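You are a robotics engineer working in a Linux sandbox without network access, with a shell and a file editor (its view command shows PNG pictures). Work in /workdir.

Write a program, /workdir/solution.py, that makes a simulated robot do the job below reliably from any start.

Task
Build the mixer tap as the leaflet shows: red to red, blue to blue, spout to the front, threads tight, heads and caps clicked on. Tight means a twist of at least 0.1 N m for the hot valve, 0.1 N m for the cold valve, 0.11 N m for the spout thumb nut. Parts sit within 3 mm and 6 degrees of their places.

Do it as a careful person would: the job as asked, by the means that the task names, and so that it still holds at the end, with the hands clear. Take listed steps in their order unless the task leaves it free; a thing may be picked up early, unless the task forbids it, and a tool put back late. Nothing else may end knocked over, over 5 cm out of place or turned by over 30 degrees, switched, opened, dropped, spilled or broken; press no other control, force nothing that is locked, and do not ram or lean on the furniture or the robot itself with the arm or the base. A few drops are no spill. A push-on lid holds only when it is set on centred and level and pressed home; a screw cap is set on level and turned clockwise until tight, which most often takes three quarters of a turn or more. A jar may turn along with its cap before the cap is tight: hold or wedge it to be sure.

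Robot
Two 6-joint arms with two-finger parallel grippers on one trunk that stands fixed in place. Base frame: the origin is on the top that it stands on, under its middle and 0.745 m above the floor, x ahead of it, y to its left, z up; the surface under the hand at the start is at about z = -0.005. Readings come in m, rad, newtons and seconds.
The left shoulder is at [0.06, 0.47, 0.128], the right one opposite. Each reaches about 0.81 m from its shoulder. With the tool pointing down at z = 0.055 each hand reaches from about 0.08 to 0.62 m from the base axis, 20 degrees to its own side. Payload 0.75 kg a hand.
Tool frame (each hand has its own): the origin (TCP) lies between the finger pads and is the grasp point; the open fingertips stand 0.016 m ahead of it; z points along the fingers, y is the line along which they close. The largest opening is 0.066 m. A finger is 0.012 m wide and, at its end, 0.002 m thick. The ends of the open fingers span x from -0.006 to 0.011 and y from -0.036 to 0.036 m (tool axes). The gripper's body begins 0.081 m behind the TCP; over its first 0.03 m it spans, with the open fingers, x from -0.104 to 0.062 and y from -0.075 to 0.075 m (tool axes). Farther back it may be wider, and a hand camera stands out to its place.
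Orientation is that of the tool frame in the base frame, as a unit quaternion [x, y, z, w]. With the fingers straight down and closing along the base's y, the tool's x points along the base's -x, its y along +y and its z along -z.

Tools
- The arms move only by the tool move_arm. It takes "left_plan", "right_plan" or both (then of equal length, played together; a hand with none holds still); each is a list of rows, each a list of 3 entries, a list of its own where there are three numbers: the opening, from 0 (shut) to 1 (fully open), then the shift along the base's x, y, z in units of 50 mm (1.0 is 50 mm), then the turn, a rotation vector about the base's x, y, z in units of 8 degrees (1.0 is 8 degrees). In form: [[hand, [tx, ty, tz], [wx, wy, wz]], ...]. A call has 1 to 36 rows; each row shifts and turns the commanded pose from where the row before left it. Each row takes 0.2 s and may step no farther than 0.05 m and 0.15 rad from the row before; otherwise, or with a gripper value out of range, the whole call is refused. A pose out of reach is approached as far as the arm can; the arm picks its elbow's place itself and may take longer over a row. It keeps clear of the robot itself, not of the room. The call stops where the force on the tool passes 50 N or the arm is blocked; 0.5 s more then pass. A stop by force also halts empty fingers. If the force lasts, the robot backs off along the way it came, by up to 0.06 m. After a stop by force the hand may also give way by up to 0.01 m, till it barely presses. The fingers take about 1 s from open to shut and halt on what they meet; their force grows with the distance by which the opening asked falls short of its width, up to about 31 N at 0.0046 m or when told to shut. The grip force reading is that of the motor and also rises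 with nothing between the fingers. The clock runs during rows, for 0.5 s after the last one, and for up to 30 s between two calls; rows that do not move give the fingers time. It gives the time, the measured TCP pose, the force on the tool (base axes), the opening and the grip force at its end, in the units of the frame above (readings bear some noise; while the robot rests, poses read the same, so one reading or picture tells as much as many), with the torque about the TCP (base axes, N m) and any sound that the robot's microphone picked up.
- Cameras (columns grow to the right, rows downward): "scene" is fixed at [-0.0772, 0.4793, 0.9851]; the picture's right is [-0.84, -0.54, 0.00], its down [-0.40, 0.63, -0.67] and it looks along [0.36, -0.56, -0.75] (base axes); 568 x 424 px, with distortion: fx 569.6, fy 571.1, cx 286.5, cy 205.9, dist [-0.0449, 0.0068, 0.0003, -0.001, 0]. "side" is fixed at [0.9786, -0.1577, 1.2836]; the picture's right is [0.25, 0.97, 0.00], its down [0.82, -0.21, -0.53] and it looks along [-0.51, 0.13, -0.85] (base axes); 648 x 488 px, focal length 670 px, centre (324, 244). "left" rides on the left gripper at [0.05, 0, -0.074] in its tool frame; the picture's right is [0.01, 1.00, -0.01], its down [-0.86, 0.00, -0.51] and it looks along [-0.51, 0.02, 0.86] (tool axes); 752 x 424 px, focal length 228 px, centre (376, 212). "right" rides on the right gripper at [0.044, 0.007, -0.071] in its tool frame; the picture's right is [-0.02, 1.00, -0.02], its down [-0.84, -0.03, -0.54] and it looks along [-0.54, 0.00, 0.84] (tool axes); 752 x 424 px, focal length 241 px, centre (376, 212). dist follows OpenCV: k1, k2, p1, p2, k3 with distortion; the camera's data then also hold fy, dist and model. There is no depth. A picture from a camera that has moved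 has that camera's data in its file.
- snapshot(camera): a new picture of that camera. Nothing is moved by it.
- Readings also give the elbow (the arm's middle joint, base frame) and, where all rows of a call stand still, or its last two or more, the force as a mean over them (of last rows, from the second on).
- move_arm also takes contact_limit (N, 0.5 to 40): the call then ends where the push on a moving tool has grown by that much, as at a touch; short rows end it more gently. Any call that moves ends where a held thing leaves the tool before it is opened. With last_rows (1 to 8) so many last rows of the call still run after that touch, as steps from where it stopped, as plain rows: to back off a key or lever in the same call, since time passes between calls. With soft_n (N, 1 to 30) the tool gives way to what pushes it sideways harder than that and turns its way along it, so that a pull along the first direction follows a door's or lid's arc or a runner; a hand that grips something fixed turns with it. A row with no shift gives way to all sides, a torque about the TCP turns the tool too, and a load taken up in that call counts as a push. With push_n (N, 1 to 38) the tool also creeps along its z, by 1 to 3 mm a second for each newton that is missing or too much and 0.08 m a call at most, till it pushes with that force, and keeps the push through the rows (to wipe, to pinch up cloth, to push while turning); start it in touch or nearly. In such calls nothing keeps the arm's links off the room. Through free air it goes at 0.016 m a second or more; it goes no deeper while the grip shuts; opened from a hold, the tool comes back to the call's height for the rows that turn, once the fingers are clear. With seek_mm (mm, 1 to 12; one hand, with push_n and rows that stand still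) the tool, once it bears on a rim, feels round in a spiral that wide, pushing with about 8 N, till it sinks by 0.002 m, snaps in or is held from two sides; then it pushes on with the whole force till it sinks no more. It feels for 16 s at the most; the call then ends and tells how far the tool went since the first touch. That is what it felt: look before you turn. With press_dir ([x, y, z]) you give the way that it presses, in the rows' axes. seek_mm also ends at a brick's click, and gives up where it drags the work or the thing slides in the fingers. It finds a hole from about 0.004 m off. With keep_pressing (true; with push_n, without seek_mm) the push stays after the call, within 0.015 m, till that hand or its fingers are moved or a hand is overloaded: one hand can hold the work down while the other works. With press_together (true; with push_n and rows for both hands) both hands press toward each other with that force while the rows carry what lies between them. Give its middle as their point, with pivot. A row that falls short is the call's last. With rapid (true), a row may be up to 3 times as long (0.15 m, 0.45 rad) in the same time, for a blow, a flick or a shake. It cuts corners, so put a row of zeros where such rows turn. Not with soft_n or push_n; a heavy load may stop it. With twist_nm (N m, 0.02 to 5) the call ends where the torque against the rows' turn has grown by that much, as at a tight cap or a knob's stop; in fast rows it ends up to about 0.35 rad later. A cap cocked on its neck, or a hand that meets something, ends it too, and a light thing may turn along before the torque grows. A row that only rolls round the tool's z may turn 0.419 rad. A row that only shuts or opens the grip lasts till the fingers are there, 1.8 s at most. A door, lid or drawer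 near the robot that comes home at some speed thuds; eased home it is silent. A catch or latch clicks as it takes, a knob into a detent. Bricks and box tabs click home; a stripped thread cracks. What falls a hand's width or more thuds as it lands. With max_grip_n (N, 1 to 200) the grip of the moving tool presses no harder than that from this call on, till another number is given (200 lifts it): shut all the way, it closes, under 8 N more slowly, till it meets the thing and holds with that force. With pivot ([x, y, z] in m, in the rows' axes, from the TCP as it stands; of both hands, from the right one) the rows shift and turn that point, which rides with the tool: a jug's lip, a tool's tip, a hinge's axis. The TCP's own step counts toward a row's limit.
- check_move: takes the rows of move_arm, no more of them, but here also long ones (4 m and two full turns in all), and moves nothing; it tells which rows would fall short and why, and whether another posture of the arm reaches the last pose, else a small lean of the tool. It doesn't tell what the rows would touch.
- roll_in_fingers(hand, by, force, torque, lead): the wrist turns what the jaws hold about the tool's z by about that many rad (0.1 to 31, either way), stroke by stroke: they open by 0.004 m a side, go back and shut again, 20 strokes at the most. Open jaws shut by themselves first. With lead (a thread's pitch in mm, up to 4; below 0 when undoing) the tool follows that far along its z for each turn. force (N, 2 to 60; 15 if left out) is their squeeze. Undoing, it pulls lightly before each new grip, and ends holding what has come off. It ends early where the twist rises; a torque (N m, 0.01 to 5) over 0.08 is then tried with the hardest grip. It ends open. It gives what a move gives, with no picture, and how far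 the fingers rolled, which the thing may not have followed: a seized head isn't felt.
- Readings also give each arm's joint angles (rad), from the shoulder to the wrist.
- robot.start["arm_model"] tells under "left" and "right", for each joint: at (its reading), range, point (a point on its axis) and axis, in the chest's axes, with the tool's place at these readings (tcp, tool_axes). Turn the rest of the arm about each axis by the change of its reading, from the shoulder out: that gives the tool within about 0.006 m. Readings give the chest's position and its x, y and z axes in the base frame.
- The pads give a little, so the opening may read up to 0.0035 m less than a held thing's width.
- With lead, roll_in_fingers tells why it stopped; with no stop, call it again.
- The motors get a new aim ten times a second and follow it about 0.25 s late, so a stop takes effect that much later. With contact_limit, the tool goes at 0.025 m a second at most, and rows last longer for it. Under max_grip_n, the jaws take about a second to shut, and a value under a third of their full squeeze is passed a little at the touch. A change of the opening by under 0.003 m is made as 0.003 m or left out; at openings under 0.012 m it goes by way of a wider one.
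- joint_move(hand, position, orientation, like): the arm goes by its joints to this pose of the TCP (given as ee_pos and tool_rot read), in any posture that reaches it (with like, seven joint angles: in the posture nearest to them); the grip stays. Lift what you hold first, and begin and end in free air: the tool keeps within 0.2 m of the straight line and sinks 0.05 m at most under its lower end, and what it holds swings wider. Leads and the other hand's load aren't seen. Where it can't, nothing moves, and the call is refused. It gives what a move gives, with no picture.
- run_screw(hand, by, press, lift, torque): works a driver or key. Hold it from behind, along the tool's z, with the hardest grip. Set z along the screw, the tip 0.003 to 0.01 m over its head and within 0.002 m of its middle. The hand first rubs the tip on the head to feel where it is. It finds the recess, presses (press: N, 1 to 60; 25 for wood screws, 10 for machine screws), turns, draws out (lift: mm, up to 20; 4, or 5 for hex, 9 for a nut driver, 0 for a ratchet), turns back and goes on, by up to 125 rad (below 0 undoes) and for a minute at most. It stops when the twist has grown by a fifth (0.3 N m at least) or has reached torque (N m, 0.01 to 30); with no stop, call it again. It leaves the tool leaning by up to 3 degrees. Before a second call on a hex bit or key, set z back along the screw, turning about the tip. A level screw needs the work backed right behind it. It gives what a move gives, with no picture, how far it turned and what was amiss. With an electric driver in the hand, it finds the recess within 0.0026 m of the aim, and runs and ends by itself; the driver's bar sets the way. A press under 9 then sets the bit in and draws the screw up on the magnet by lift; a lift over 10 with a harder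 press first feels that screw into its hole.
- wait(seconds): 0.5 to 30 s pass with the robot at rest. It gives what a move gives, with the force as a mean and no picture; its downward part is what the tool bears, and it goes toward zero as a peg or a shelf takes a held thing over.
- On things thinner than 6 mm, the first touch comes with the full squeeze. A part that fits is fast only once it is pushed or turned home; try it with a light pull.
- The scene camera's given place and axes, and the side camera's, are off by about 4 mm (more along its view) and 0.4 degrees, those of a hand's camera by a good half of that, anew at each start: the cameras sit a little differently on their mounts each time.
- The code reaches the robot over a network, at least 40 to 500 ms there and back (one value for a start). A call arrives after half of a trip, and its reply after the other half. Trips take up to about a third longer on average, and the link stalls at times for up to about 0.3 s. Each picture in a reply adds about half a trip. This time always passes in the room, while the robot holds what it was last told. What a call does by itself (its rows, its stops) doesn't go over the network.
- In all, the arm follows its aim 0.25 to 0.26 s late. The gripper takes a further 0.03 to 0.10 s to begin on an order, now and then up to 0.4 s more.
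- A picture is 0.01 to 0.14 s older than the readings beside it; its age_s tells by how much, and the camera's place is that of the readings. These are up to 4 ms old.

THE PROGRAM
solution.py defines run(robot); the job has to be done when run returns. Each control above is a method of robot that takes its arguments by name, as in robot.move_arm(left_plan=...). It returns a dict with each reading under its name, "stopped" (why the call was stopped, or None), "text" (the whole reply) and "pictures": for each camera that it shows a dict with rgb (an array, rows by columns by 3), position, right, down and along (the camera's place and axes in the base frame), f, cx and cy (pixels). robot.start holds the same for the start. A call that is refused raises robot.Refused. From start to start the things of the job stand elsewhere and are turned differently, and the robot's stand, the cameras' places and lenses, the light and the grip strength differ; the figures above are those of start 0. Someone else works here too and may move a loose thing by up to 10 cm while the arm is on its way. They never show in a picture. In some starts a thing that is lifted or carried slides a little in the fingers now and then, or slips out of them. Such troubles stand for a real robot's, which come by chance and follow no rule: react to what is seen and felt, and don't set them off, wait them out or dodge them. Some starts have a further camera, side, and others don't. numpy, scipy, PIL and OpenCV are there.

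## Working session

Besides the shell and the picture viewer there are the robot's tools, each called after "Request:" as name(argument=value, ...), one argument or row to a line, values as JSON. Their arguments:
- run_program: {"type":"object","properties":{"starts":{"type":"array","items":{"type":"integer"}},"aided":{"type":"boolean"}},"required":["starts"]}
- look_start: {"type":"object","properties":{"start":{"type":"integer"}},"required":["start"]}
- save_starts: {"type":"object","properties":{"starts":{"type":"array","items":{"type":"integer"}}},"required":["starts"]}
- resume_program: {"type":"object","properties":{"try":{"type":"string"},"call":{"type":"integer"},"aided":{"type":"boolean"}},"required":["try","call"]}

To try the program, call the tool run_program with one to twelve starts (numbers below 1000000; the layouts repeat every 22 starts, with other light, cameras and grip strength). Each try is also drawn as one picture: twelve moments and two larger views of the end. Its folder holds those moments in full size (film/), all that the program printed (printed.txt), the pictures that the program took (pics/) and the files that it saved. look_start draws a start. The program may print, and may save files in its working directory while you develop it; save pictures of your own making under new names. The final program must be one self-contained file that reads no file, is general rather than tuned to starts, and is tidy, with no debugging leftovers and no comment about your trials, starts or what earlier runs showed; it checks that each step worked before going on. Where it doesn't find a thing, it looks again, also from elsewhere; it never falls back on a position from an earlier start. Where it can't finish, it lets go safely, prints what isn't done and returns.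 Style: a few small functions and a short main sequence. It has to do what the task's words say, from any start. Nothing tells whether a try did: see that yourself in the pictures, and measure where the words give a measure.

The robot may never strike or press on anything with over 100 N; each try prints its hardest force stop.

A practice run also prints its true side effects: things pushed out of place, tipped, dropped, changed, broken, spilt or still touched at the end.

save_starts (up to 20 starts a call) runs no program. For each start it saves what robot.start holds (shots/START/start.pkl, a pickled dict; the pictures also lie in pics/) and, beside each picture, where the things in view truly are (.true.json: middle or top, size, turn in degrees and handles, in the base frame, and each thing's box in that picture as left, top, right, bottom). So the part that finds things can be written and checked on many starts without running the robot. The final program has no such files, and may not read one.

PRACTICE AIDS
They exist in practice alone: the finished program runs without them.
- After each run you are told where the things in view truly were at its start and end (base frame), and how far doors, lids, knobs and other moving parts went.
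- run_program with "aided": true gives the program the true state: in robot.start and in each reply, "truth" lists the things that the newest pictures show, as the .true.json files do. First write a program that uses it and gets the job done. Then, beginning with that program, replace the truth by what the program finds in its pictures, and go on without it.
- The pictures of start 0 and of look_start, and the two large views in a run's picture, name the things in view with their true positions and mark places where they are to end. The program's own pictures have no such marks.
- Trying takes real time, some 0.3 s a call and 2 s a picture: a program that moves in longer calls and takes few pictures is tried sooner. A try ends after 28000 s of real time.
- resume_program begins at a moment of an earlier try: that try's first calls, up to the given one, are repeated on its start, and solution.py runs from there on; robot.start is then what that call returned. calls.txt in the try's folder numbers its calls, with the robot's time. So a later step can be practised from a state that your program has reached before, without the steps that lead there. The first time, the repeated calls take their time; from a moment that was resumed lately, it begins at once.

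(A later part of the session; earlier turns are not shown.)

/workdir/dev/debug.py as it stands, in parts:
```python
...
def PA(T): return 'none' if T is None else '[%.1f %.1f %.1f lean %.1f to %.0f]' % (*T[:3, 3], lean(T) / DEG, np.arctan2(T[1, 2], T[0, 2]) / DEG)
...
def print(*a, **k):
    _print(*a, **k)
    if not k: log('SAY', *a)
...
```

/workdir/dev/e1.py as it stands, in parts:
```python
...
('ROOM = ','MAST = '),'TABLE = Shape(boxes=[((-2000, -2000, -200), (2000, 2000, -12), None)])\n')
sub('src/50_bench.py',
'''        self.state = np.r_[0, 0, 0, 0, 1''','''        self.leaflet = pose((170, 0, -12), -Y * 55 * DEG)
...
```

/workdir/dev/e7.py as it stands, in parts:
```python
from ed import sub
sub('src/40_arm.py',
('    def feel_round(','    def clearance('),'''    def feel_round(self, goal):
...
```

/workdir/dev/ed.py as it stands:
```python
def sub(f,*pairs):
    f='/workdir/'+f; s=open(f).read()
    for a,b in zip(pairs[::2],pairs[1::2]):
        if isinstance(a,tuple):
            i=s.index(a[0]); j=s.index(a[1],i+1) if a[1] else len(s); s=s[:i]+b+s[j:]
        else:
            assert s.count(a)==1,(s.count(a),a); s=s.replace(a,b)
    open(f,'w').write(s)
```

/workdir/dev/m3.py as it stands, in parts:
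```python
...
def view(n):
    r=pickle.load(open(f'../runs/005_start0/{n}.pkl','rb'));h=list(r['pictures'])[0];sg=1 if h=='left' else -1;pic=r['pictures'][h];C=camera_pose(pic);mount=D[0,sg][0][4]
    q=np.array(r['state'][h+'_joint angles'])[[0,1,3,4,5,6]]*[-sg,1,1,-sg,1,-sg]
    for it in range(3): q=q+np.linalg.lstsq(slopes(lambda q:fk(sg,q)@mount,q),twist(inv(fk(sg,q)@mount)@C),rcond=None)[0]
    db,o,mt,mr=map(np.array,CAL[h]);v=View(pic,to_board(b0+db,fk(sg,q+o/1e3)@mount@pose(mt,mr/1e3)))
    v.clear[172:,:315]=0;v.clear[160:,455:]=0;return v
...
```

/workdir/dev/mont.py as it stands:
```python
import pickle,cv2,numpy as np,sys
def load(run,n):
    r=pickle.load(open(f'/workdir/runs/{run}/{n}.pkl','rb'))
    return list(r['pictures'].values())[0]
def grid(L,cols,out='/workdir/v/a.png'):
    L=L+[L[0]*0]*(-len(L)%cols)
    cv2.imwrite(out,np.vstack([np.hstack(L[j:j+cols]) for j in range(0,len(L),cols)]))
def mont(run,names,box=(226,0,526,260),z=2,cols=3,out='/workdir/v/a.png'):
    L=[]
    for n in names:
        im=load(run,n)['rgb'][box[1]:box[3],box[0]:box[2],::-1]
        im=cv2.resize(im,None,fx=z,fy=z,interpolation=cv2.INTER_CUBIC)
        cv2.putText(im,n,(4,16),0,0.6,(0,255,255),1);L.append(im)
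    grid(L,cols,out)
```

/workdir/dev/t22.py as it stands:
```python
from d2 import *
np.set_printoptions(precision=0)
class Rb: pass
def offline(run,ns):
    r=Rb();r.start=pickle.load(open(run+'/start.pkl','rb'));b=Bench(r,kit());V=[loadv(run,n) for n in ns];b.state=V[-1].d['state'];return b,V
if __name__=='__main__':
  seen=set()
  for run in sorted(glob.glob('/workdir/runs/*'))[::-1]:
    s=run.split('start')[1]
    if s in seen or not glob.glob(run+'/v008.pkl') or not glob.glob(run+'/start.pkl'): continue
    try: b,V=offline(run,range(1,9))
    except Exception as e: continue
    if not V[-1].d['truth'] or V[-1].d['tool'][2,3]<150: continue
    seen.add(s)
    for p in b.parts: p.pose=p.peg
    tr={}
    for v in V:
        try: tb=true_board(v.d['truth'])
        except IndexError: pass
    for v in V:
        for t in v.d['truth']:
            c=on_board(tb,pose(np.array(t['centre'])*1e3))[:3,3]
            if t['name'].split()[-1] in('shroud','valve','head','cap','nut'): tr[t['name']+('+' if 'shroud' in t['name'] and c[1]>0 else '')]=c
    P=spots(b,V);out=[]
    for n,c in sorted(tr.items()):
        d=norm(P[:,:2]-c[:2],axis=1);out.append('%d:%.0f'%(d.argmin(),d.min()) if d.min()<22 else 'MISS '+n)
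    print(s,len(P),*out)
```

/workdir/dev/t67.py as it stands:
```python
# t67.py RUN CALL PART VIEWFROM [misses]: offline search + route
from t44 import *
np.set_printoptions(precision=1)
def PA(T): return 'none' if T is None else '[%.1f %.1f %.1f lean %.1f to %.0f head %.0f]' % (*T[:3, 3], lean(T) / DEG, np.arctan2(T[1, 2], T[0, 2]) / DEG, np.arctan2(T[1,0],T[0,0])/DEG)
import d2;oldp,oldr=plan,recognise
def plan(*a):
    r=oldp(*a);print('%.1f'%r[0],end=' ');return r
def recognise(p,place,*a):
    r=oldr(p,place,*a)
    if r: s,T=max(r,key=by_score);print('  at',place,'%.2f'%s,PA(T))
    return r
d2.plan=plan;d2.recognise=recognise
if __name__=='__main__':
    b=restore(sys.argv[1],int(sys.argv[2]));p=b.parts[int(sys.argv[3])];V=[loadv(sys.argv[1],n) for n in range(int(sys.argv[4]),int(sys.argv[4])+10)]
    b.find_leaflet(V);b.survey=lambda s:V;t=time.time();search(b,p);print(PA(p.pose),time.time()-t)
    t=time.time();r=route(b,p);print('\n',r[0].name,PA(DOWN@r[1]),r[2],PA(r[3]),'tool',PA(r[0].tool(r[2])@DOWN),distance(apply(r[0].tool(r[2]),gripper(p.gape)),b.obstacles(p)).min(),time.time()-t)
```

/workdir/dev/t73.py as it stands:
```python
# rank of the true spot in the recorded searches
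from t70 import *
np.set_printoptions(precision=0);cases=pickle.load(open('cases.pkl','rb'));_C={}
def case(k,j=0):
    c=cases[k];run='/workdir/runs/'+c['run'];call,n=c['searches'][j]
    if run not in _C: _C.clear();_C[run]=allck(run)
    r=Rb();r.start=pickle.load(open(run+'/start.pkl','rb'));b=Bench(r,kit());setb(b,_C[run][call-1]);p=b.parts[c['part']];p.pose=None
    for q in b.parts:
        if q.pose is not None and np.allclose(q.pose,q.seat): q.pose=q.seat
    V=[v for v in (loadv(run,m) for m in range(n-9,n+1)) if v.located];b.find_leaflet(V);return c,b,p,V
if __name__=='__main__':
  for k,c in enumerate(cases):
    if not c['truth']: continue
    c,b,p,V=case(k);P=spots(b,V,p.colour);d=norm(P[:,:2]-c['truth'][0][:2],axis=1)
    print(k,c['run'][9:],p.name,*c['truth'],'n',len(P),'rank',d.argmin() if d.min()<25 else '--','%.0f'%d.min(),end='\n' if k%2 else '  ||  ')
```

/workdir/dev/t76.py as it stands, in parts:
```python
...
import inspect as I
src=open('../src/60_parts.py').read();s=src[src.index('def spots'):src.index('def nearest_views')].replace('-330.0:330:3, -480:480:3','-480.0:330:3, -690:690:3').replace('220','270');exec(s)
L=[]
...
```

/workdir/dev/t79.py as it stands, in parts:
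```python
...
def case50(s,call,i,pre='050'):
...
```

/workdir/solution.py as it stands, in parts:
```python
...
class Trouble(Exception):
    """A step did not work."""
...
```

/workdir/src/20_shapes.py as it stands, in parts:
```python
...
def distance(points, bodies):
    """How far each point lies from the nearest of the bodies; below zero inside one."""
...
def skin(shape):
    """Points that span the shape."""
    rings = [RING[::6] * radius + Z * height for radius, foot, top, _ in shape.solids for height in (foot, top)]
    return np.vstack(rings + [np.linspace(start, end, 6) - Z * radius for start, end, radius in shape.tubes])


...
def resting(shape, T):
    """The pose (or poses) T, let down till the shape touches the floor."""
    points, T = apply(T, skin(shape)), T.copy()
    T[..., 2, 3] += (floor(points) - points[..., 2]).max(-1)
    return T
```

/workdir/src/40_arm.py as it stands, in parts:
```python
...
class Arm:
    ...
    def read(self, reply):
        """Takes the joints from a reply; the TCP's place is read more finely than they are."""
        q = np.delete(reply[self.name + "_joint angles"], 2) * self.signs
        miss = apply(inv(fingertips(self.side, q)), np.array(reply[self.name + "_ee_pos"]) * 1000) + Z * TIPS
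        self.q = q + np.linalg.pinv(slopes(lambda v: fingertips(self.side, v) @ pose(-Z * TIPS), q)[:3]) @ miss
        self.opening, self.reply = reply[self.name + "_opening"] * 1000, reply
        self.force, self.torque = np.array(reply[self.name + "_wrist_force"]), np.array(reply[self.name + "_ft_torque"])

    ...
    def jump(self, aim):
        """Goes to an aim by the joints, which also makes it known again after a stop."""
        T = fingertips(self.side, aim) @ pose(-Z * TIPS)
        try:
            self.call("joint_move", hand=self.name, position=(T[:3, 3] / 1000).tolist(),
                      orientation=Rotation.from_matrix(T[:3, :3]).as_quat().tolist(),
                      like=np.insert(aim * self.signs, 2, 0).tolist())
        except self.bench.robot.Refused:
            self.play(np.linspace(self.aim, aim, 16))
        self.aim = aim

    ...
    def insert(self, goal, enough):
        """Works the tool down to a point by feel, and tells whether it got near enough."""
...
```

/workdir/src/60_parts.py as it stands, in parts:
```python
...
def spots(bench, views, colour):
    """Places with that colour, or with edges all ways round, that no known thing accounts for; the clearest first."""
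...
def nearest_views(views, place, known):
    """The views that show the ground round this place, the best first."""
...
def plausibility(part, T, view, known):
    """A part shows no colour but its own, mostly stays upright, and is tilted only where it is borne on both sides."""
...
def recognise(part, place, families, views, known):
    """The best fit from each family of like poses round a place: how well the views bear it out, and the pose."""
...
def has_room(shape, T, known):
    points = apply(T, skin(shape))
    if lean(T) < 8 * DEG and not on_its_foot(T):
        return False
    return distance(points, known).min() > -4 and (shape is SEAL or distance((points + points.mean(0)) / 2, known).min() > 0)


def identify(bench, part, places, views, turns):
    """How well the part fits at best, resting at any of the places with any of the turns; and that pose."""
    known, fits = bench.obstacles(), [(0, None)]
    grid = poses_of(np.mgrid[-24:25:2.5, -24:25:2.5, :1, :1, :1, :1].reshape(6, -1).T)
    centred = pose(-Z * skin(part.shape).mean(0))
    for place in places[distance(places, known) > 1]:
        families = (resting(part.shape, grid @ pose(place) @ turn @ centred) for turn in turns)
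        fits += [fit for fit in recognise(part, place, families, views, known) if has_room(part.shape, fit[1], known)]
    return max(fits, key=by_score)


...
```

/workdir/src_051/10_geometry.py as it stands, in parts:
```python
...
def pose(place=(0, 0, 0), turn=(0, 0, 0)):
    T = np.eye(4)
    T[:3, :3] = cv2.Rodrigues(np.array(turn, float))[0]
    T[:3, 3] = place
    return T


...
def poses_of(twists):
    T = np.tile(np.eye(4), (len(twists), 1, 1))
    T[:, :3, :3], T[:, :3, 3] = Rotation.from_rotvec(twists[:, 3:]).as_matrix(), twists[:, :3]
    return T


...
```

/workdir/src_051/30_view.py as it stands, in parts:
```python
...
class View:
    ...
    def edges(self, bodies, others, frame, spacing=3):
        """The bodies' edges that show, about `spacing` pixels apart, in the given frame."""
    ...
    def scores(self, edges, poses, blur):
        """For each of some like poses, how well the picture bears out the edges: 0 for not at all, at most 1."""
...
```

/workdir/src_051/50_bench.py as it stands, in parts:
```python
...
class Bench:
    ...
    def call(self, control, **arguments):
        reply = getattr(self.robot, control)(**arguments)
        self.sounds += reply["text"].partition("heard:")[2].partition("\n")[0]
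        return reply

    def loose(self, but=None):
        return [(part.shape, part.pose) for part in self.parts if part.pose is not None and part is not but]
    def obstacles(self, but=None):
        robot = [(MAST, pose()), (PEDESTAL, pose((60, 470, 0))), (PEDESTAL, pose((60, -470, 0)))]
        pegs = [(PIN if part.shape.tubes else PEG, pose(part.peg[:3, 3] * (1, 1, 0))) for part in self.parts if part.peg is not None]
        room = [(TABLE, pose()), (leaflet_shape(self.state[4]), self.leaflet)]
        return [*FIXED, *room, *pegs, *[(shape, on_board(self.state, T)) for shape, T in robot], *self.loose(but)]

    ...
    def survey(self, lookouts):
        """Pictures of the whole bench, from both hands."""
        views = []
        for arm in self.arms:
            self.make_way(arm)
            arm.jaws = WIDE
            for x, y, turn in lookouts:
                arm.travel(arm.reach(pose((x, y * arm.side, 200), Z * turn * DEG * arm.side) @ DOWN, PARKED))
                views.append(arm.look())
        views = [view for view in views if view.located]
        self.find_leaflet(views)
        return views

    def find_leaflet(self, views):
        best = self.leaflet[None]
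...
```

```bash
cd /workdir/dev && cat v.py | head -20; python v.py 051_start56:184:-56,-142,0:12 051_start56:185:-56,-142,0:12 051_start56:186:-56,-142,0:12 051_start56:187:-56,-142,0:12 051_start56:188:-56,-142,0:12 051_start56:189:-56,-142,0:12 && echo ok
```

```text
from d2 import *
# v.py run:view:x,y,z[:part] ... : crops round board points, 80 mm wide; view as "N+" takes the best two of N..N+9
L=[];K=kit()
for a in sys.argv[1:]:
    run,n,p,*i=a.split(':');p=np.array(eval(p),float);run=run if '_' in run else '049_start'+run
    V=[loadv(run,int(n))] if n[-1]!='+' else nearest_views([loadv(run,k) for k in range(int(n[:-1]),int(n[:-1])+10)],p,FIXED)[:2]
    for v in V:
        l=apply(inv(v.T),p);u,w=v.pixels(l).astype(int);h=int(v.focal[0]*42/l[2]);z=max(2,round(125/h))
        T=v.d['poses'][int(i[0])] if i else None
        L.append(cv2.resize(draw(v,[(v.edges([(K[int(i[0])].shape,T)],FIXED,pose(),4),pose())] if T is not None else [],z,(u-h,w-h,u+h,w+h),'%s:%d'%(run[-2:],v.n)),(250,250),interpolation=cv2.INTER_AREA))
grid(L,min(6,len(L)))
ok
```

View /workdir/v/a.png

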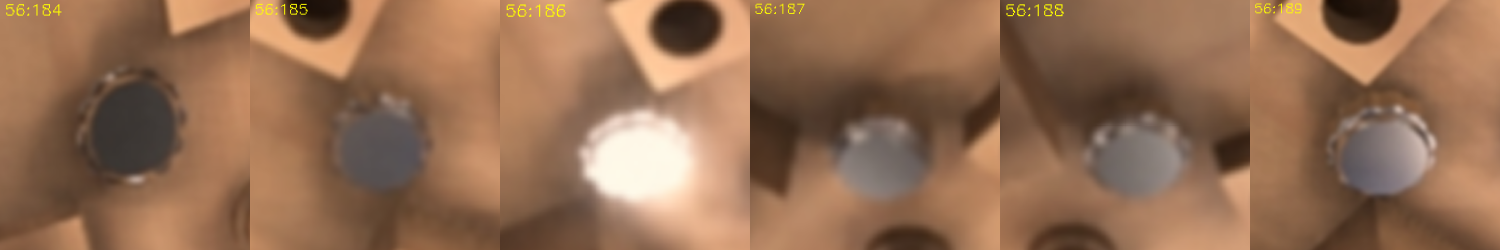

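```bash
cd /workdir/dev && cat d2.py | head -40; cat t79.py | head -30
```

```text
import sys,pickle,glob,json,time
for f in sorted(glob.glob('/workdir/src/[1-9]*.py')): exec(compile(open(f).read(),f,'exec'))
from mont import grid
np.set_printoptions(precision=2,suppress=True,linewidth=200)
def draw(v,sets,z=2,box=None,text=''):
    im=cv2.resize(v.rgb[:,:,::-1].clip(0,255).astype(np.uint8),None,fx=z,fy=z,interpolation=cv2.INTER_CUBIC)
    for (e,T),col in zip(sets,[(0,255,0),(255,0,255),(255,255,0),(0,255,255)]*9):
        for u,w in (v.project(e,T)[0]+.5)*z-.5: cv2.circle(im,(int(u*8),int(w*8)),6,col,-1,cv2.LINE_AA,3)
    if box: im=np.pad(im,((600,600),(600,600),(0,0)))[600+box[1]*z:600+box[3]*z,600+box[0]*z:600+box[2]*z].copy()
    cv2.putText(im,text,(4,14),0,0.5,(0,255,255),1)
    return im
def true_board(truth):
    b=[t for t in truth if t['name']=='mixer body'][0];s=b['size'][0]/.2338
    return np.array([b['centre'][0]*1e3,b['centre'][1]*1e3,b['centre'][2]*1e3-75.2*s,(b['yaw']+90)*DEG,s])
def loadv(run,n):
    if not run.startswith('/'): run=sorted(glob.glob(f'/workdir/runs/*{run}'))[-1]
    d=pickle.load(open(f'{run}/v{n:03d}.pkl','rb'));pic=d['pic'];pic['rgb']=cv2.imdecode(pic['rgb'],1)[:,:,::-1]
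    v=View(pic,d['T']);v.clear=np.unpackbits(d['clear'])[:v.clear.size].reshape(v.clear.shape);v.d=d;v.located=d['located'];v.n=n;return v
# the underside's marks in the close-ups of run 050
from t70 import *
from t67 import PA,oldr,oldp
import d2;d2.recognise=oldr;d2.plan=oldp
np.set_printoptions(precision=2);_C={}
CASES=[(1,103,8,0),(1,229,6,180),(1,292,6,180),(1,494,12,180),(1,585,4,180),(1,730,9,90),(15,117,8,180),(15,237,6,0),(15,303,6,0),(15,417,12,0),(15,534,4,-1),(15,622,9,180),(15,820,11,90),
(4,107,8,0),(4,211,6,180),(4,306,6,90),(4,471,12,0),(4,574,4,0),(4,672,9,180),(4,767,11,13),(4,828,11,13),(9,120,7,0),(9,230,12,0),(9,334,5,180),(9,407,5,180),(9,487,8,-1),(9,593,11,90)]
def case50(s,call,i,pre='050'):
    run='/workdir/runs/%s_start%d'%(pre,s)
    if run not in _C: _C.clear();_C[run]=allck(run)
    r=Rb();r.start=pickle.load(open(run+'/start.pkl','rb'));b=Bench(r,kit());setb(b,_C[run][call-1]);N=[];M=[]
    for l in open(run+'/log.txt'):
        w=l.split()
        if w[2]=='look': N.append(int(w[3]))
        if w[2]=='IDENT' and N: M.append(N);N=[]
        if w[2]=='FOUND' and int(w[0])==call: break
    if N: M.append(N)
    if len(M[-1])>3: M.append([])
    V=[v for v in (loadv(run,n) for n in M[-2][-10:]) if v.located];C=[v for v in (loadv(run,n) for n in M[-1]) if v.located]
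    return b,b.parts[i],_C[run][call][4][i][0],V,C
if __name__=='__main__':
  for k in map(int,sys.argv[1:]):
    s,call,i,tilt=CASES[k]
    if i==11 or tilt==90: continue
    b,p,T,V,C=case50(s,call,i);c=apply(T,mid(p));known=b.obstacles();o=[]
    for turn in (pose(),DOWN):
        T=resting(p.shape,pose(c)@turn);W=nearest_views(V+C,c,known)[:3];T=refine(p.shape,T,doubt(T,(2,2,2),[.3]*3),W,known)
        o.append(np.array([v.scores(v.edges([(p.shape,T)],known,T),T[None],1)[0] for v in W]))
    E=[v.edges([(Shape(p.shape.marks*0,p.shape.marks),T)],[(p.shape,T)],T,1) for v in W]
    print(k,p.name,tilt,*o,np.array([v.scores(e,T[None],1)[0] for v,e in zip(W,E)]),[len(e) for e in E])
```

```bash
cd /workdir/dev && cat > t82.py <<'EOF'
from t79 import *
for call in (1378,1440):
    b,p,T,V,C=case50(56,call,12,'051');known=b.obstacles();p.misses=[]
    S=spots(b,V,None);print(S[:4])
    grid_=poses_of(np.mgrid[-24:25:2.5, -24:25:2.5, :1, :1, :1, :1].reshape(6, -1).T);centred=pose(-Z*skin(p.shape).mean(0))
    place=S[0];W=nearest_views(V,place,known)[:3];print([v.n for v in W])
    for s,T in recognise(p,place,[resting(p.shape,grid_@pose(place)@centred)],V,known):
        print(s,PA(T),has_room(p.shape,T,known),plausibility(p,T,W[0],known),[round(v.scores(v.edges([(p.shape,T)],known,T),T[None],1)[0],2) for v in W])
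    T=pose((-56.5,-142,0));print('true',[round(v.scores(v.edges([(p.shape,T)],known,T),T[None],1)[0],2) for v in V[5:]])
EOF
python t82.py
```

```text
[[ -69. -153.   12.]
 [-105. -120.   12.]
 [ -93. -204.   12.]
 [ 186. -234.    0.]]
[184, 185, 186]
0.5264080115412174 [-88.0 -177.0 0.0 lean 0.0 to 0 head 0] False 1.0 [np.float64(0.48), np.float64(0.57), np.float64(0.57)]
true [np.float64(0.37), np.float64(0.48), np.float64(0.66), np.float64(0.26), np.float64(0.46)]
[[ -69. -153.   12.]
 [ -99. -117.   12.]
 [ -72.   96.   12.]
 [ -48. -276.   12.]]
[198, 199, 200]
0.4586886000132646 [-86.8 -179.8 -0.3 lean 0.0 to -38 head 0] False 1.0 [np.float64(0.61), np.float64(0.31), np.float64(0.2)]
true [np.float64(0.35), np.float64(0.39), np.float64(0.61), np.float64(0.3), np.float64(0.46)]
```

```bash
cd /workdir/dev && cat t39.py; cat two.sh; python - <<'EOF'
import os; os.chdir('/workdir'); import sys; sys.path.insert(0,'dev')
from ed import sub
sub('src/60_parts.py','''    grid = poses_of(np.mgrid[-24:25:2.5, -24:25:2.5, :1, :1, :1, :1].reshape(6, -1).T)
    centred''','''    steps = np.mgrid[-24:25:2.5, -24:25:2.5, 2:3, :1, :1, :1].reshape(6, -1).T
    centred''','''        families = (resting(part.shape, grid @ pose(place) @ turn @ centred) for turn in turns)
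''','''        grid = poses_of(steps[distance(place + steps[:, :3], known) > 0]) @ pose(place)
        families = (resting(part.shape, grid @ turn @ centred) for turn in turns)
''')
EOF
grep -n "steps = np.mgrid" -A8 ../src/60_parts.py
```

```text
# offline stock-taking on recorded first surveys
from t22 import *
seen=set();old=identify;S={}
def identify(b,p,P,*a):
    r=old(b,p,P,*a);S.setdefault(p.name,[]).append('%.2f'%r[0]+('' if r[1] is None else '(%d:%.0f)'%min(enumerate(norm(P[:,:2]-apply(r[1],Z*p.hold)[:2],axis=1)),key=itemgetter(1))));return r
import d2;d2.identify=identify
for run in sorted(glob.glob('/workdir/runs/'+sys.argv[2]+'*'))[::-1][int(sys.argv[1])::2]:
    b,V=offline(run,range(1,11));t0=time.time();S.clear()
    for p in b.parts: p.pose=p.peg
    for v in V:
        try: tb=true_board(v.d['truth'])
        except IndexError: pass
    tr=[(t['name'],on_board(tb,pose(np.array(t['centre'])*1e3))[:3,3]) for v in V for t in v.d['truth']]
    b.find_leaflet(V);sort_out(b,V);out=[]
    for p in b.parts:
        if p.peg is None:
            C=[c for n,c in tr if n.split()[-1]==p.name.split()[-1] and (not p.colour or n[:3]==p.name[:3])]
            out.append('/'.join(S[p.name]))
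            if p.pose is None or not C: out.append('NONE '+p.name);continue
            m=apply(p.pose,Z*skin(p.shape)[:,2].max()/2);e=min(norm((m-c)[:2]) for c in C)
            if e>6: out.append('BAD %s %.0f'%(p.name,e))
    print(run[-11:],*out,'%.0fs'%(time.time()-t0))
#!/bin/bash
# two.sh script args... : splits the args over two processes
export OMP_NUM_THREADS=1 OPENBLAS_NUM_THREADS=1; s=$1; shift; n=$(( ($#+1)/2 ))
python $s ${@:1:$n} > /tmp/o1 2>&1 & python $s ${@:$((n+1))} > /tmp/o2 2>&1; wait; cat /tmp/o1 /tmp/o2
174:    steps = np.mgrid[-24:25:2.5, -24:25:2.5, 2:3, :1, :1, :1].reshape(6, -1).T
175-    centred = pose(-Z * skin(part.shape).mean(0))
176-    for place in places[distance(places, known) > 1]:
177-        grid = poses_of(steps[distance(place + steps[:, :3], known) > 0]) @ pose(place)
178-        families = (resting(part.shape, grid @ turn @ centred) for turn in turns)
179-        fits += [fit for fit in recognise(part, place, families, views, known) if has_room(part.shape, fit[1], known)]
180-    return max(fits, key=by_score)
181-
182-
```

```bash
cd /workdir/dev && export OMP_NUM_THREADS=1 OPENBLAS_NUM_THREADS=1; (python t39.py 0 '05[12]' > /tmp/r0 2>&1 &  python t39.py 1 '05[12]' > /tmp/r1 2>&1; wait; cat /tmp/r0 /tmp/r1 | cut -c1-230); head -30 t74.py
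```

```text
052_start77 0.62(0:11) 0.57(0:13) 0.75(0:9) 0.71(1:3) 0.76(0:6) 0.65(0:2) 0.87(0:1) 0.85(0:2) 0.46(1:14) 67s
052_start71 0.54(0:6) 0.54(0:6) 0.80(1:11) 0.76(0:8) 0.75(0:2) 0.67(0:3) 0.77(0:0) 0.75(0:2) 0.72(0:4) 70s
052_start63 0.53(0:13) 0.32(0:11)/0.31(0:11) NONE cold valve 0.75(2:6) 0.70(1:10) 0.75(0:3) 0.63(0:5) 0.85(0:2) 0.74(0:2) 0.68(1:15) 73s
051_start68 0.47(0:16) 0.52(0:7) 0.78(2:5) 0.62(0:5) 0.79(0:3) 0.68(0:4) 0.82(0:2) 0.88(0:2) 0.63(0:10) 59s
051_start58 0.47(0:11) 0.53(0:8) 0.69(0:8) 0.69(0:10) 0.80(0:4) 0.67(0:3) 0.87(0:2) 0.89(0:0) 0.55(1:9) 65s
051_start55 0.59(0:10) 0.57(0:11) 0.76(2:3) 0.61(0:11) 0.72(0:4) 0.68(0:4) 0.87(0:1) 0.88(0:2) 0.51(1:10) 64s
052_start74 0.48(0:11) 0.42(0:6) 0.71(1:7) 0.67(0:7) 0.73(0:3) 0.66(0:4) 0.89(0:1) 0.85(0:2) 0.55(0:13) 58s
052_start70 0.66(0:13) 0.47(0:5) 0.74(1:5) 0.69(0:5) 0.73(0:2) 0.64(0:4) 0.86(0:1) 0.88(0:3) 0.60(0:9) 65s
051_start79 0.66(0:11) 0.44(0:9) 0.61(0:4) 0.61(1:7) 0.79(0:2) 0.66(0:3) 0.87(0:1) 0.59(0:1) 0.31(2:21)/0.30(2:23) NONE thumb nut 72s
051_start60 0.47(0:14) 0.49(0:14) 0.70(1:3) 0.62(0:9) 0.73(0:3) 0.66(0:4) 0.81(0:1) 0.75(0:1) 0.54(0:9) 62s
051_start56 0.56(0:12) 0.41(0:10)/0.39(0:10) 0.67(1:8) 0.61(1:10) 0.73(0:2) 0.62(0:3) 0.90(0:2) 0.78(0:2) 0.41(2:12)/0.42(1:12) 74s
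# t74.py cases...: offline search, best true and best false fit
from t73 import *
import d2,os
from t67 import PA,oldr,oldp
d2.plan=oldp;F=[]
def rec(p,place,*a):
    r=oldr(p,place,*a);F.extend(r);return r
d2.recognise=rec;d2.look_closer=lambda *a:[]
def cached(k,j=0):
    f='/tmp/leaf%d.pkl'%k;old=Bench.find_leaflet
    if os.path.exists(f): Bench.find_leaflet=lambda b,V:setattr(b,'leaflet',pickle.load(open(f,'rb')))
    r=case(k,j);Bench.find_leaflet=old;pickle.dump(r[1].leaflet,open(f,'wb'));return r
def ctr(p,T): return apply(T,np.array([-70,0,31.]) if p.shape.tubes else mid(p))
cases[43]['truth']=(np.array([-14,-216,16.]),180)
for k in(51,52): cases[k]['truth']=(np.array([-258,-97,4.]),180)
if __name__=='__main__':
  for k in map(int,sys.argv[1:]):
    c,b,p,V=cached(k);b.survey=lambda s:V;F.clear();t=time.time()
    try: search(b,p)
    except Trouble as e: print(e)
    known=b.obstacles(p)
    def right(T):
        a=lean(T)/DEG;t=c['truth'][1]
        return norm(ctr(p,T)-c['truth'][0])<(25 if p.shape.tubes else 17) and (abs(a-t)<20 or (p.shape is SEAL or p.shape is BEARING) and abs(180-a-t)<20)
    def show(L): 
        if not L: return '-'
        s,T=max(L,key=by_score);return '%.2f %s %.0f%s'%(s,ctr(p,T),lean(T)/DEG,'' if has_room(p.shape,T,known) else ' noroom')
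    print(k,p.name,*c['truth'],'OK ' if p.pose is not None and right(p.pose) else 'BAD','true',show([f for f in F if right(f[1])]),'false',show([f for f in F if not right(f[1]) and (has_room(p.shape,f[1],known) or f[1] is p.pose)]),'%.0fs'%(time.time()-t),flush=True)
```

```bash
cd /workdir/dev && grep -E "IDENT cold valve|FOUND" ../runs/052_start63/log.txt | head -5 | cut -c1-140; python -c "
import pickle;c=pickle.load(open('cases.pkl','rb'));print(len(c))"; timeout 560 ./two.sh t74.py 0 2 4 6 8 10 12 14 16 18 20 22 24 26 28 30 32 34 36 38 40 42 44 46 2>&1 | cut -c1-150
```

```text
  38    44s IDENT cold valve 16 72 0.33 [32.9 -240.6 20.1 lean 110.1 to -21] 10s
  38    44s IDENT cold valve 16 72 0.33 [32.9 -240.6 20.4 lean 104.6 to -25] 3s
71
0 cold head [169.4  46.8   4.3] 0 OK  true 0.77 [171.7  45.4   4.1] 0 false 0.48 [171.7  49.7   4.7] 31 19s
2 hot valve [165.9 193.1   9.7] 62 OK  true 0.54 [166.4 192.   11.2] 70 false 0.36 [152.3 175.6  -0.8] 111 19s
4 hot head [-11.9 182.8  16.7] 0 OK  true 0.75 [-11.9 182.6  15.8] 0 false 0.52 [ -5.1 182.7  19.4] 29 20s
6 hot valve [-49.6 166.7  12.4] 105 OK  true 0.36 [-49.7 166.9  12.2] 104 false 0.30 [-55.9 147.5  20.1] 80 16s
8 spout [142.6  88.9   9.1] 90 BAD true 0.46 [145.7  92.9  -7.8] 90 noroom false 0.42 [  33.  -291.3   13.2] 95 45s
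10 hot seal [ 3.4 93.3 97.8] 11 OK  true 0.65 [ 3.7 93.7 98.1] 9 false 0.34 [-114.6  249.6   11.3] 45 9s
12 cold seal [-88.3 -87.4  11.6] 30 OK  true 0.91 [-87.9 -87.9  12.3] 31 false 0.33 [  0.2 -89.2  94.1] 11 8s
14 cold seal [-54.2 -84.6  19.8] 90 OK  true 0.63 [-53.5 -85.6  19.3] 90 false 0.43 [-101.9 -100.5   10.4] 31 9s
16 cold valve [ -56.8 -648.     1.4] 105 OK  true 0.34 [ -55.3 -649.2    1.2] 106 false 0.13 [ -61.7 -628.9   18.6] 0 19s
18 hot cap [-61.5  12.7   8.5] 0 BAD true 0.66 [-62.6  11.5   7.9] 0 false 0.74 [-61.3  14.    9.1] 180 11s
20 thumb nut [-111.4 -343.8   -2.7] 0 OK  true 0.53 [-111.9 -345.5   -2.4] 0 false 0.45 [ -51.1 -105.4   16.9] 44 14s
22 thumb nut [-2025.4   -65.6  -753.4] 90 BAD true - false 0.75 [-59.8 -67.2   7.4] 0 9s
24 hot seal [-128.7   75.2   18.6] 90 OK  true 0.67 [-128.6   76.8   19.3] 90 false 0.44 [-100.3  101.3   12.4] 34 11s
26 hot seal [-127.4   77.4   18.6] 90 OK  true 0.66 [-128.5   76.6   19.3] 91 false 0.42 [-78.8 202.4  17.1] 65 11s
28 hot shroud [ 21.6 147.3  11.3] 0 OK  true 0.75 [ 22.9 147.   11.1] 0 false 0.43 [ 24.8 147.5  23.6] 33 11s
30 cold head [ 60.8 -87.5  19.6] 22 OK  true 0.64 [ 60.3 -88.4  19.2] 21 false 0.56 [ 62.2 -87.8  17.2] 0 19s
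32 bearing [ -22.7 -219.4    2.1] 0 OK  true 0.98 [ -25.1 -220.5    2.1] 0 false 0.55 [ -25.5 -221.2    8.7] 32 8s
34 hot seal [87.9 31.1 18.5] 104 BAD true - false 0.41 [ -39.2 -105.5   18.8] 95 10s
36 hot valve [-169.8  237.2    0.9] 105 OK  true 0.66 [-170.9  237.6    1. ] 105 false 0.38 [-170.8  219.1    6.2] 85 18s
38 hot shroud [-61.8 235.7  21.4] 90 OK  true 0.58 [-62.4 235.   21.4] 88 false 0.39 [165.3 254.9   1.9] 0 14s
40 hot shroud [-48.8 247.1  21.4] 90 OK  true 0.66 [-49.2 246.   22. ] 88 false 0.36 [-65.6 247.5  24.7] 62 11s
Traceback (most recent call last):
  File "/workdir/dev/t74.py", line 28, in <module>
    print(k,p.name,*c['truth'],'OK ' if p.pose is not None and right(p.pose) else 'BAD','true',show([f for f in F if right(f[1])]),'false',show([f for
    ~~~~~^^^^^^^^^^^^^^^^^^^^^^^^^^^^^^^^^^^^^^^^^^^^^^^^^^^^^^^^^^^^^^^^^^^^^^^^^^^^^^^^^^^^^^^^^^^^^^^^^^^^^^^^^^^^^^^^^^^^^^^^^^^^^^^^^^^^^^^^^^^^^
TypeError: Value after * must be an iterable, not NoneType
```

```bash
cd /workdir && python - <<'EOF'
import sys; sys.path.insert(0,'dev')
from ed import sub
sub('src/50_bench.py','''        reply = getattr(self.robot, control)(**arguments)
''','''        try:
            reply = getattr(self.robot, control)(**arguments)
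        except self.robot.Refused as refusal:
            raise Trouble(refusal) from None
''','''        views = [view for view in views if view.located]
        self.find_leaflet(views)
''','''        views = [view for view in views if view.located]
        if not views:
            raise Trouble("the board is not to be seen")
        self.find_leaflet(views)
''')
sub('src/40_arm.py','except self.bench.robot.Refused:','except Trouble:')
EOF
cat > fin.sh <<'EOF'
#!/bin/sh
cd /workdir; python - <<'PY'
import glob
open('solution.py','w').write('\n\n\n'.join(open(f).read().strip('\n') for f in sorted(glob.glob('src/[1-9]*.py')))+'\n')
PY
python -m py_compile solution.py; md5sum solution.py; wc -l solution.py
EOF
chmod +x fin.sh; ./fin.sh; python -m pyflakes solution.py 2>&1 | head; grep -nE "open\(|pickle|truth|import " solution.py; awk 'length>135' solution.py | wc -l; rm -rf src_053; cp -r src src_053
```

```text
88920cadae8e64eef7768d5aea0d035f  solution.py
1512 solution.py
python3.13: No module named pyflakes
6:from dataclasses import dataclass, field, replace
7:from itertools import product
8:from operator import itemgetter
10:import cv2
11:import numpy as np
12:from numpy.linalg import inv, norm
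13:from scipy.spatial.transform import Rotation
3
```

Request:
run_program(
  starts=[2200,2201,2202,2203,2206,2207],
)

```text
start 2200: the program ran to its end; ended at 2060 s after 1526 calls; force stops 0; side effects: none; picture: runs/053_start2200/film.png
truly, at the start (base frame, m): valve seal middle [0.202, 0.02, 0.017], turned 78.0 degrees; valve shroud middle [0.384, -0.225, 0.018], turned 87.0 degrees; valve seal middle [0.224, -0.183, 0.017], turned 91.0 degrees; valve shroud middle [0.298, -0.272, 0.018], turned 48.0 degrees; spout bearing middle [0.292, -0.343, 0.018], turned -91.0 degrees; swivel spout middle [0.417, -0.065, 0.038], turned 6.0 degrees; hot valve middle [0.463, 0.14, 0.017], turned 43.0 degrees; hot tap head middle [0.372, 0.099, 0.024], turned -82.0 degrees; hot index cap middle [0.216, -0.134, 0.015], turned 103.0 degrees; cold valve middle [0.452, -0.405, 0.008], turned -81.0 degrees; cold tap head middle [0.262, 0.097, 0.024], turned 21.0 degrees; cold index cap middle [0.208, -0.036, 0.015], turned 125.0 degrees; spout thumb nut middle [0.436, -0.337, 0.016], turned 59.0 degrees; mixer body middle [0.315, -0.071, 0.084], turned -84.0 degrees; mixer tap board middle [0.315, -0.071, 0.018], turned -84.0 degrees; mixer tap leaflet middle [0.587, -0.045, 0.128], turned -85.0 degrees
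truly, at the end (base frame, m): valve seal middle [0.303, 0.021, 0.105], turned 94.0 degrees; valve shroud middle [0.303, 0.02, 0.12], turned -107.0 degrees; valve seal middle [0.323, -0.162, 0.106], turned 61.0 degrees; valve shroud middle [0.322, -0.163, 0.12], turned 63.0 degrees; spout bearing middle [0.314, -0.071, 0.101], turned -73.0 degrees; swivel spout middle [0.242, -0.079, 0.135], turned -83.0 degrees; hot valve middle [0.303, 0.02, 0.123], turned 73.0 degrees; hot tap head middle [0.303, 0.02, 0.148], turned -155.0 degrees; hot index cap middle [0.303, 0.02, 0.167], turned 166.0 degrees; cold valve middle [0.323, -0.163, 0.123], turned -17.0 degrees; cold tap head middle [0.323, -0.163, 0.148], turned -85.0 degrees; cold index cap middle [0.323, -0.163, 0.167], turned 95.0 degrees; spout thumb nut middle [0.313, -0.071, 0.154], turned 100.0 degrees
hot cap: it is not where it should be
The tap is built.

start 2201: the program ran to its end; ended at 1945 s after 1447 calls; force stops 0; side effects: none; picture: runs/053_start2201/film.png
truly, at the start (base frame, m): valve seal middle [0.095, 0.063, 0.013], turned 101.0 degrees; valve shroud middle [0.197, 0.138, 0.014], turned -42.0 degrees; valve seal middle [0.101, -0.141, 0.013], turned -89.0 degrees; valve shroud middle [0.181, -0.205, 0.014], turned -106.0 degrees; spout bearing middle [0.156, -0.302, 0.014], turned 94.0 degrees; swivel spout middle [0.301, -0.038, 0.034], turned 2.0 degrees; hot valve middle [0.125, 0.258, 0.016], turned 111.0 degrees; hot tap head middle [0.272, 0.123, 0.019], turned 130.0 degrees; hot index cap middle [0.095, -0.02, 0.011], turned -120.0 degrees; cold valve middle [0.313, -0.352, 0.007], turned -47.0 degrees; cold tap head middle [0.273, -0.237,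 0.019], turned 99.0 degrees; cold index cap middle [0.099, -0.071, 0.011], turned -60.0 degrees; spout thumb nut middle [0.099, -0.321, 0.012], turned 27.0 degrees
truly, at the end (base frame, m): valve seal middle [0.196, 0.058, 0.1], turned 107.0 degrees; valve shroud middle [0.195, 0.059, 0.115], turned -148.0 degrees; valve seal middle [0.199, -0.124, 0.1], turned -103.0 degrees; valve shroud middle [0.198, -0.124, 0.115], turned -3.0 degrees; spout bearing middle [0.198, -0.033, 0.096], turned 94.0 degrees; swivel spout middle [0.126, -0.035, 0.129], turned -89.0 degrees; hot valve middle [0.196, 0.058, 0.118], turned -73.0 degrees; hot tap head middle [0.196, 0.058, 0.142], turned 71.0 degrees; hot index cap middle [0.196, 0.058, 0.161], turned -121.0 degrees; cold valve middle [0.199, -0.125, 0.118], turned 133.0 degrees; cold tap head middle [0.199, -0.125, 0.143], turned 114.0 degrees; cold index cap middle [0.199, -0.125, 0.161], turned 76.0 degrees; spout thumb nut middle [0.197, -0.033, 0.148], turned 64.0 degrees
The tap is built.

start 2202: the program ran to its end; ended at 2991 s after 1979 calls; force stops 0; side effects: none; picture: runs/053_start2202/film.png
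truly, at the start (base frame, m): valve seal middle [0.228, 0.097, 0.023], turned 66.0 degrees; valve shroud middle [0.419, 0.101, 0.024], turned 39.0 degrees; valve seal middle [0.208, -0.109, 0.023], turned -78.0 degrees; valve shroud middle [0.278, -0.177, 0.024], turned -121.0 degrees; spout bearing middle [0.243, -0.282, 0.023], turned 87.0 degrees; swivel spout middle [0.424, -0.032, 0.044], turned -5.0 degrees; hot valve middle [0.216, 0.234, 0.025], turned 170.0 degrees; hot tap head middle [0.358, -0.209, 0.029], turned 30.0 degrees; hot index cap middle [0.235, 0.022, 0.02], turned 21.0 degrees; cold valve middle [0.196, -0.247, 0.025], turned -31.0 degrees; cold tap head middle [0.297, 0.149, 0.029], turned 113.0 degrees; cold index cap middle [0.214, -0.039, 0.02], turned 107.0 degrees; spout thumb nut middle [0.34, -0.295, 0.022], turned -11.0 degrees; mixer body middle [0.321, -0.017, 0.09], turned -96.0 degrees; mixer tap board middle [0.321, -0.017, 0.024], turned -96.0 degrees; mixer tap leaflet middle [0.586, -0.06, 0.132], turned -95.0 degrees
truly, at the end (base frame, m): valve seal middle [0.327, 0.073, 0.112], turned 64.0 degrees; valve shroud middle [0.326, 0.073, 0.126], turned 9.0 degrees; valve seal middle [0.308, -0.112, 0.112], turned -91.0 degrees; valve shroud middle [0.308, -0.112, 0.126], turned 0.0 degrees; spout bearing middle [0.318, -0.019, 0.107], turned 89.0 degrees; swivel spout middle [0.245, -0.013, 0.141], turned -95.0 degrees; hot valve middle [0.327, 0.074, 0.13], turned -9.0 degrees; hot tap head middle [0.327, 0.074, 0.155], turned -116.0 degrees; hot index cap middle [0.327, 0.074, 0.174], turned 68.0 degrees; cold valve middle [0.308, -0.112, 0.13], turned 141.0 degrees; cold tap head middle [0.308, -0.112, 0.155],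 turned -143.0 degrees; cold index cap middle [0.308, -0.112, 0.174], turned 63.0 degrees; spout thumb nut middle [0.317, -0.019, 0.161], turned 128.0 degrees
hot head: it is not on its seat
spout: it has turned in the fingers
spout: it does not go in
The tap is built.

start 2203: the program ran to its end; ended at 1906 s after 1357 calls; force stops 0; side effects: none; picture: runs/053_start2203/film.png
truly, at the start (base frame, m): valve seal middle [0.244, 0.022, 0.019], turned -88.0 degrees; valve shroud middle [0.316, 0.125, 0.019], turned -26.0 degrees; valve seal middle [0.223, -0.168, 0.019], turned 69.0 degrees; valve shroud middle [0.296, -0.271, 0.019], turned 9.0 degrees; spout bearing middle [0.254, -0.328, 0.019], turned -81.0 degrees; swivel spout middle [0.424, -0.099, 0.038], turned -6.0 degrees; hot valve middle [0.215, 0.111, 0.02], turned 137.0 degrees; hot tap head middle [0.407, -0.255, 0.024], turned -116.0 degrees; hot index cap middle [0.237, -0.058, 0.016], turned -166.0 degrees; cold valve middle [0.442, -0.356, 0.01], turned -14.0 degrees; cold tap head middle [0.438, 0.055, 0.024], turned -123.0 degrees; cold index cap middle [0.225, -0.124, 0.016], turned 28.0 degrees; spout thumb nut middle [0.259, -0.398, 0.006], turned -123.0 degrees; mixer body middle [0.329, -0.084, 0.081], turned -96.0 degrees; mixer tap leaflet middle [0.594, -0.141, 0.13], turned -97.0 degrees; mixer tap board middle [0.329, -0.084, 0.019], turned -96.0 degrees
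truly, at the end (base frame, m): valve seal middle [0.338, 0.0, 0.101], turned 174.0 degrees; valve shroud middle [0.337, 0.001, 0.115], turned -56.0 degrees; valve seal middle [0.318, -0.17, 0.101], turned 12.0 degrees; valve shroud middle [0.318, -0.17, 0.115], turned 8.0 degrees; spout bearing middle [0.328, -0.085, 0.097], turned -68.0 degrees; swivel spout middle [0.261, -0.075, 0.129], turned -99.0 degrees; hot valve middle [0.337, 0.001, 0.117], turned 143.0 degrees; hot tap head middle [0.337, 0.001, 0.141], turned 140.0 degrees; hot index cap middle [0.337, 0.001, 0.159], turned -178.0 degrees; cold valve middle [0.317, -0.171, 0.117], turned -125.0 degrees; cold tap head middle [0.317, -0.171, 0.141], turned 11.0 degrees; cold index cap middle [0.317, -0.171, 0.159], turned -49.0 degrees; spout thumb nut middle [0.327, -0.085, 0.146], turned 127.0 degrees
The tap is built.

start 2206: the program ran to its end; ended at 2180 s after 1393 calls; force stops 0; side effects: none; picture: runs/053_start2206/film.png
truly, at the start (base frame, m): valve seal middle [0.132, 0.025, 0.022], turned 100.0 degrees; valve shroud middle [0.326, 0.173, 0.023], turned -179.0 degrees; valve seal middle [0.152, -0.179, 0.022], turned -74.0 degrees; valve shroud middle [0.346, -0.216, 0.023], turned 29.0 degrees; spout bearing middle [0.22, -0.339, 0.023], turned 108.0 degrees; swivel spout middle [0.346, -0.062, 0.043], turned 6.0 degrees; hot valve middle [0.052, 0.131, 0.013], turned 160.0 degrees; hot tap head middle [0.311, 0.095, 0.028], turned 168.0 degrees; hot index cap middle [0.145, -0.11, 0.02], turned -62.0 degrees; cold valve middle [0.266, -0.423, 0.013], turned -90.0 degrees; cold tap head middle [0.225, -0.236, 0.028], turned -3.0 degrees; cold index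 cap middle [0.133, -0.035, 0.02], turned 138.0 degrees; spout thumb nut middle [0.381, -0.311, 0.021], turned 49.0 degrees; mixer body middle [0.244, -0.067, 0.089], turned -84.0 degrees; mixer tap board middle [0.244, -0.067, 0.023], turned -84.0 degrees; mixer tap leaflet middle [0.516, -0.036, 0.132], turned -84.0 degrees
truly, at the end (base frame, m): valve seal middle [0.235, 0.032, 0.11], turned 134.0 degrees; valve shroud middle [0.234, 0.033, 0.125], turned 166.0 degrees; valve seal middle [0.254, -0.15, 0.11], turned -104.0 degrees; valve shroud middle [0.253, -0.151, 0.125], turned 29.0 degrees; spout bearing middle [0.245, -0.059, 0.106], turned 140.0 degrees; swivel spout middle [0.173, -0.066, 0.14], turned -84.0 degrees; hot valve middle [0.234, 0.033, 0.128], turned 46.0 degrees; hot tap head middle [0.234, 0.033, 0.153], turned 109.0 degrees; hot index cap middle [0.234, 0.033, 0.172], turned 133.0 degrees; cold valve middle [0.254, -0.15, 0.128], turned -43.0 degrees; cold tap head middle [0.254, -0.15, 0.153], turned 103.0 degrees; cold index cap middle [0.254, -0.15, 0.172], turned 124.0 degrees; spout thumb nut middle [0.244, -0.059, 0.158], turned 69.0 degrees
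The tap is built.

start 2207: the program ran to its end; ended at 1985 s after 1488 calls; force stops 0; side effects: none; picture: runs/053_start2207/film.png
truly, at the start (base frame, m): valve seal middle [0.154, 0.077, 0.02], turned 84.0 degrees; valve shroud middle [0.201, 0.145, 0.021], turned -114.0 degrees; valve seal middle [0.172, -0.127, 0.02], turned 112.0 degrees; valve shroud middle [0.272, -0.23, 0.021], turned 82.0 degrees; spout bearing middle [0.238, -0.288, 0.021], turned -83.0 degrees; swivel spout middle [0.368, -0.013, 0.041], turned 5.0 degrees; hot valve middle [0.223, 0.222, 0.023], turned 14.0 degrees; hot tap head middle [0.35, -0.195, 0.026], turned 125.0 degrees; hot index cap middle [0.175, -0.03, 0.017], turned -138.0 degrees; cold valve middle [0.295, -0.315, 0.023], turned -129.0 degrees; cold tap head middle [0.363, 0.137, 0.026], turned -89.0 degrees; cold index cap middle [0.161, 0.007, 0.017], turned -50.0 degrees; spout thumb nut middle [0.159, -0.263, 0.019], turned 17.0 degrees; mixer body middle [0.266, -0.017, 0.087], turned -85.0 degrees; mixer tap board middle [0.266, -0.017, 0.021], turned -85.0 degrees; mixer tap leaflet middle [0.521, -0.021, 0.13], turned -86.0 degrees
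truly, at the end (base frame, m): valve seal middle [0.256, 0.075, 0.108], turned 173.0 degrees; valve shroud middle [0.255, 0.076, 0.123], turned 7.0 degrees; valve seal middle [0.272, -0.108, 0.108], turned 102.0 degrees; valve shroud middle [0.271, -0.109, 0.123], turned 97.0 degrees; spout bearing middle [0.264, -0.017, 0.104], turned -68.0 degrees; swivel spout middle [0.192, -0.024, 0.137], turned -84.0 degrees; hot valve middle [0.256, 0.075, 0.126], turned -40.0 degrees; hot tap head middle [0.256, 0.075, 0.151], turned 8.0 degrees; hot index cap middle [0.256, 0.075, 0.17], turned -64.0 degrees; cold valve middle [0.271, -0.108, 0.126], turned 49.0 degrees; cold tap head middle [0.271, -0.108, 0.151], turned 77.0 degrees; cold index cap middle [0.272, -0.108, 0.17], turned -67.0 degrees; spout thumb nut middle [0.264, -0.017, 0.156], turned 50.0 degrees
The tap is built.
```

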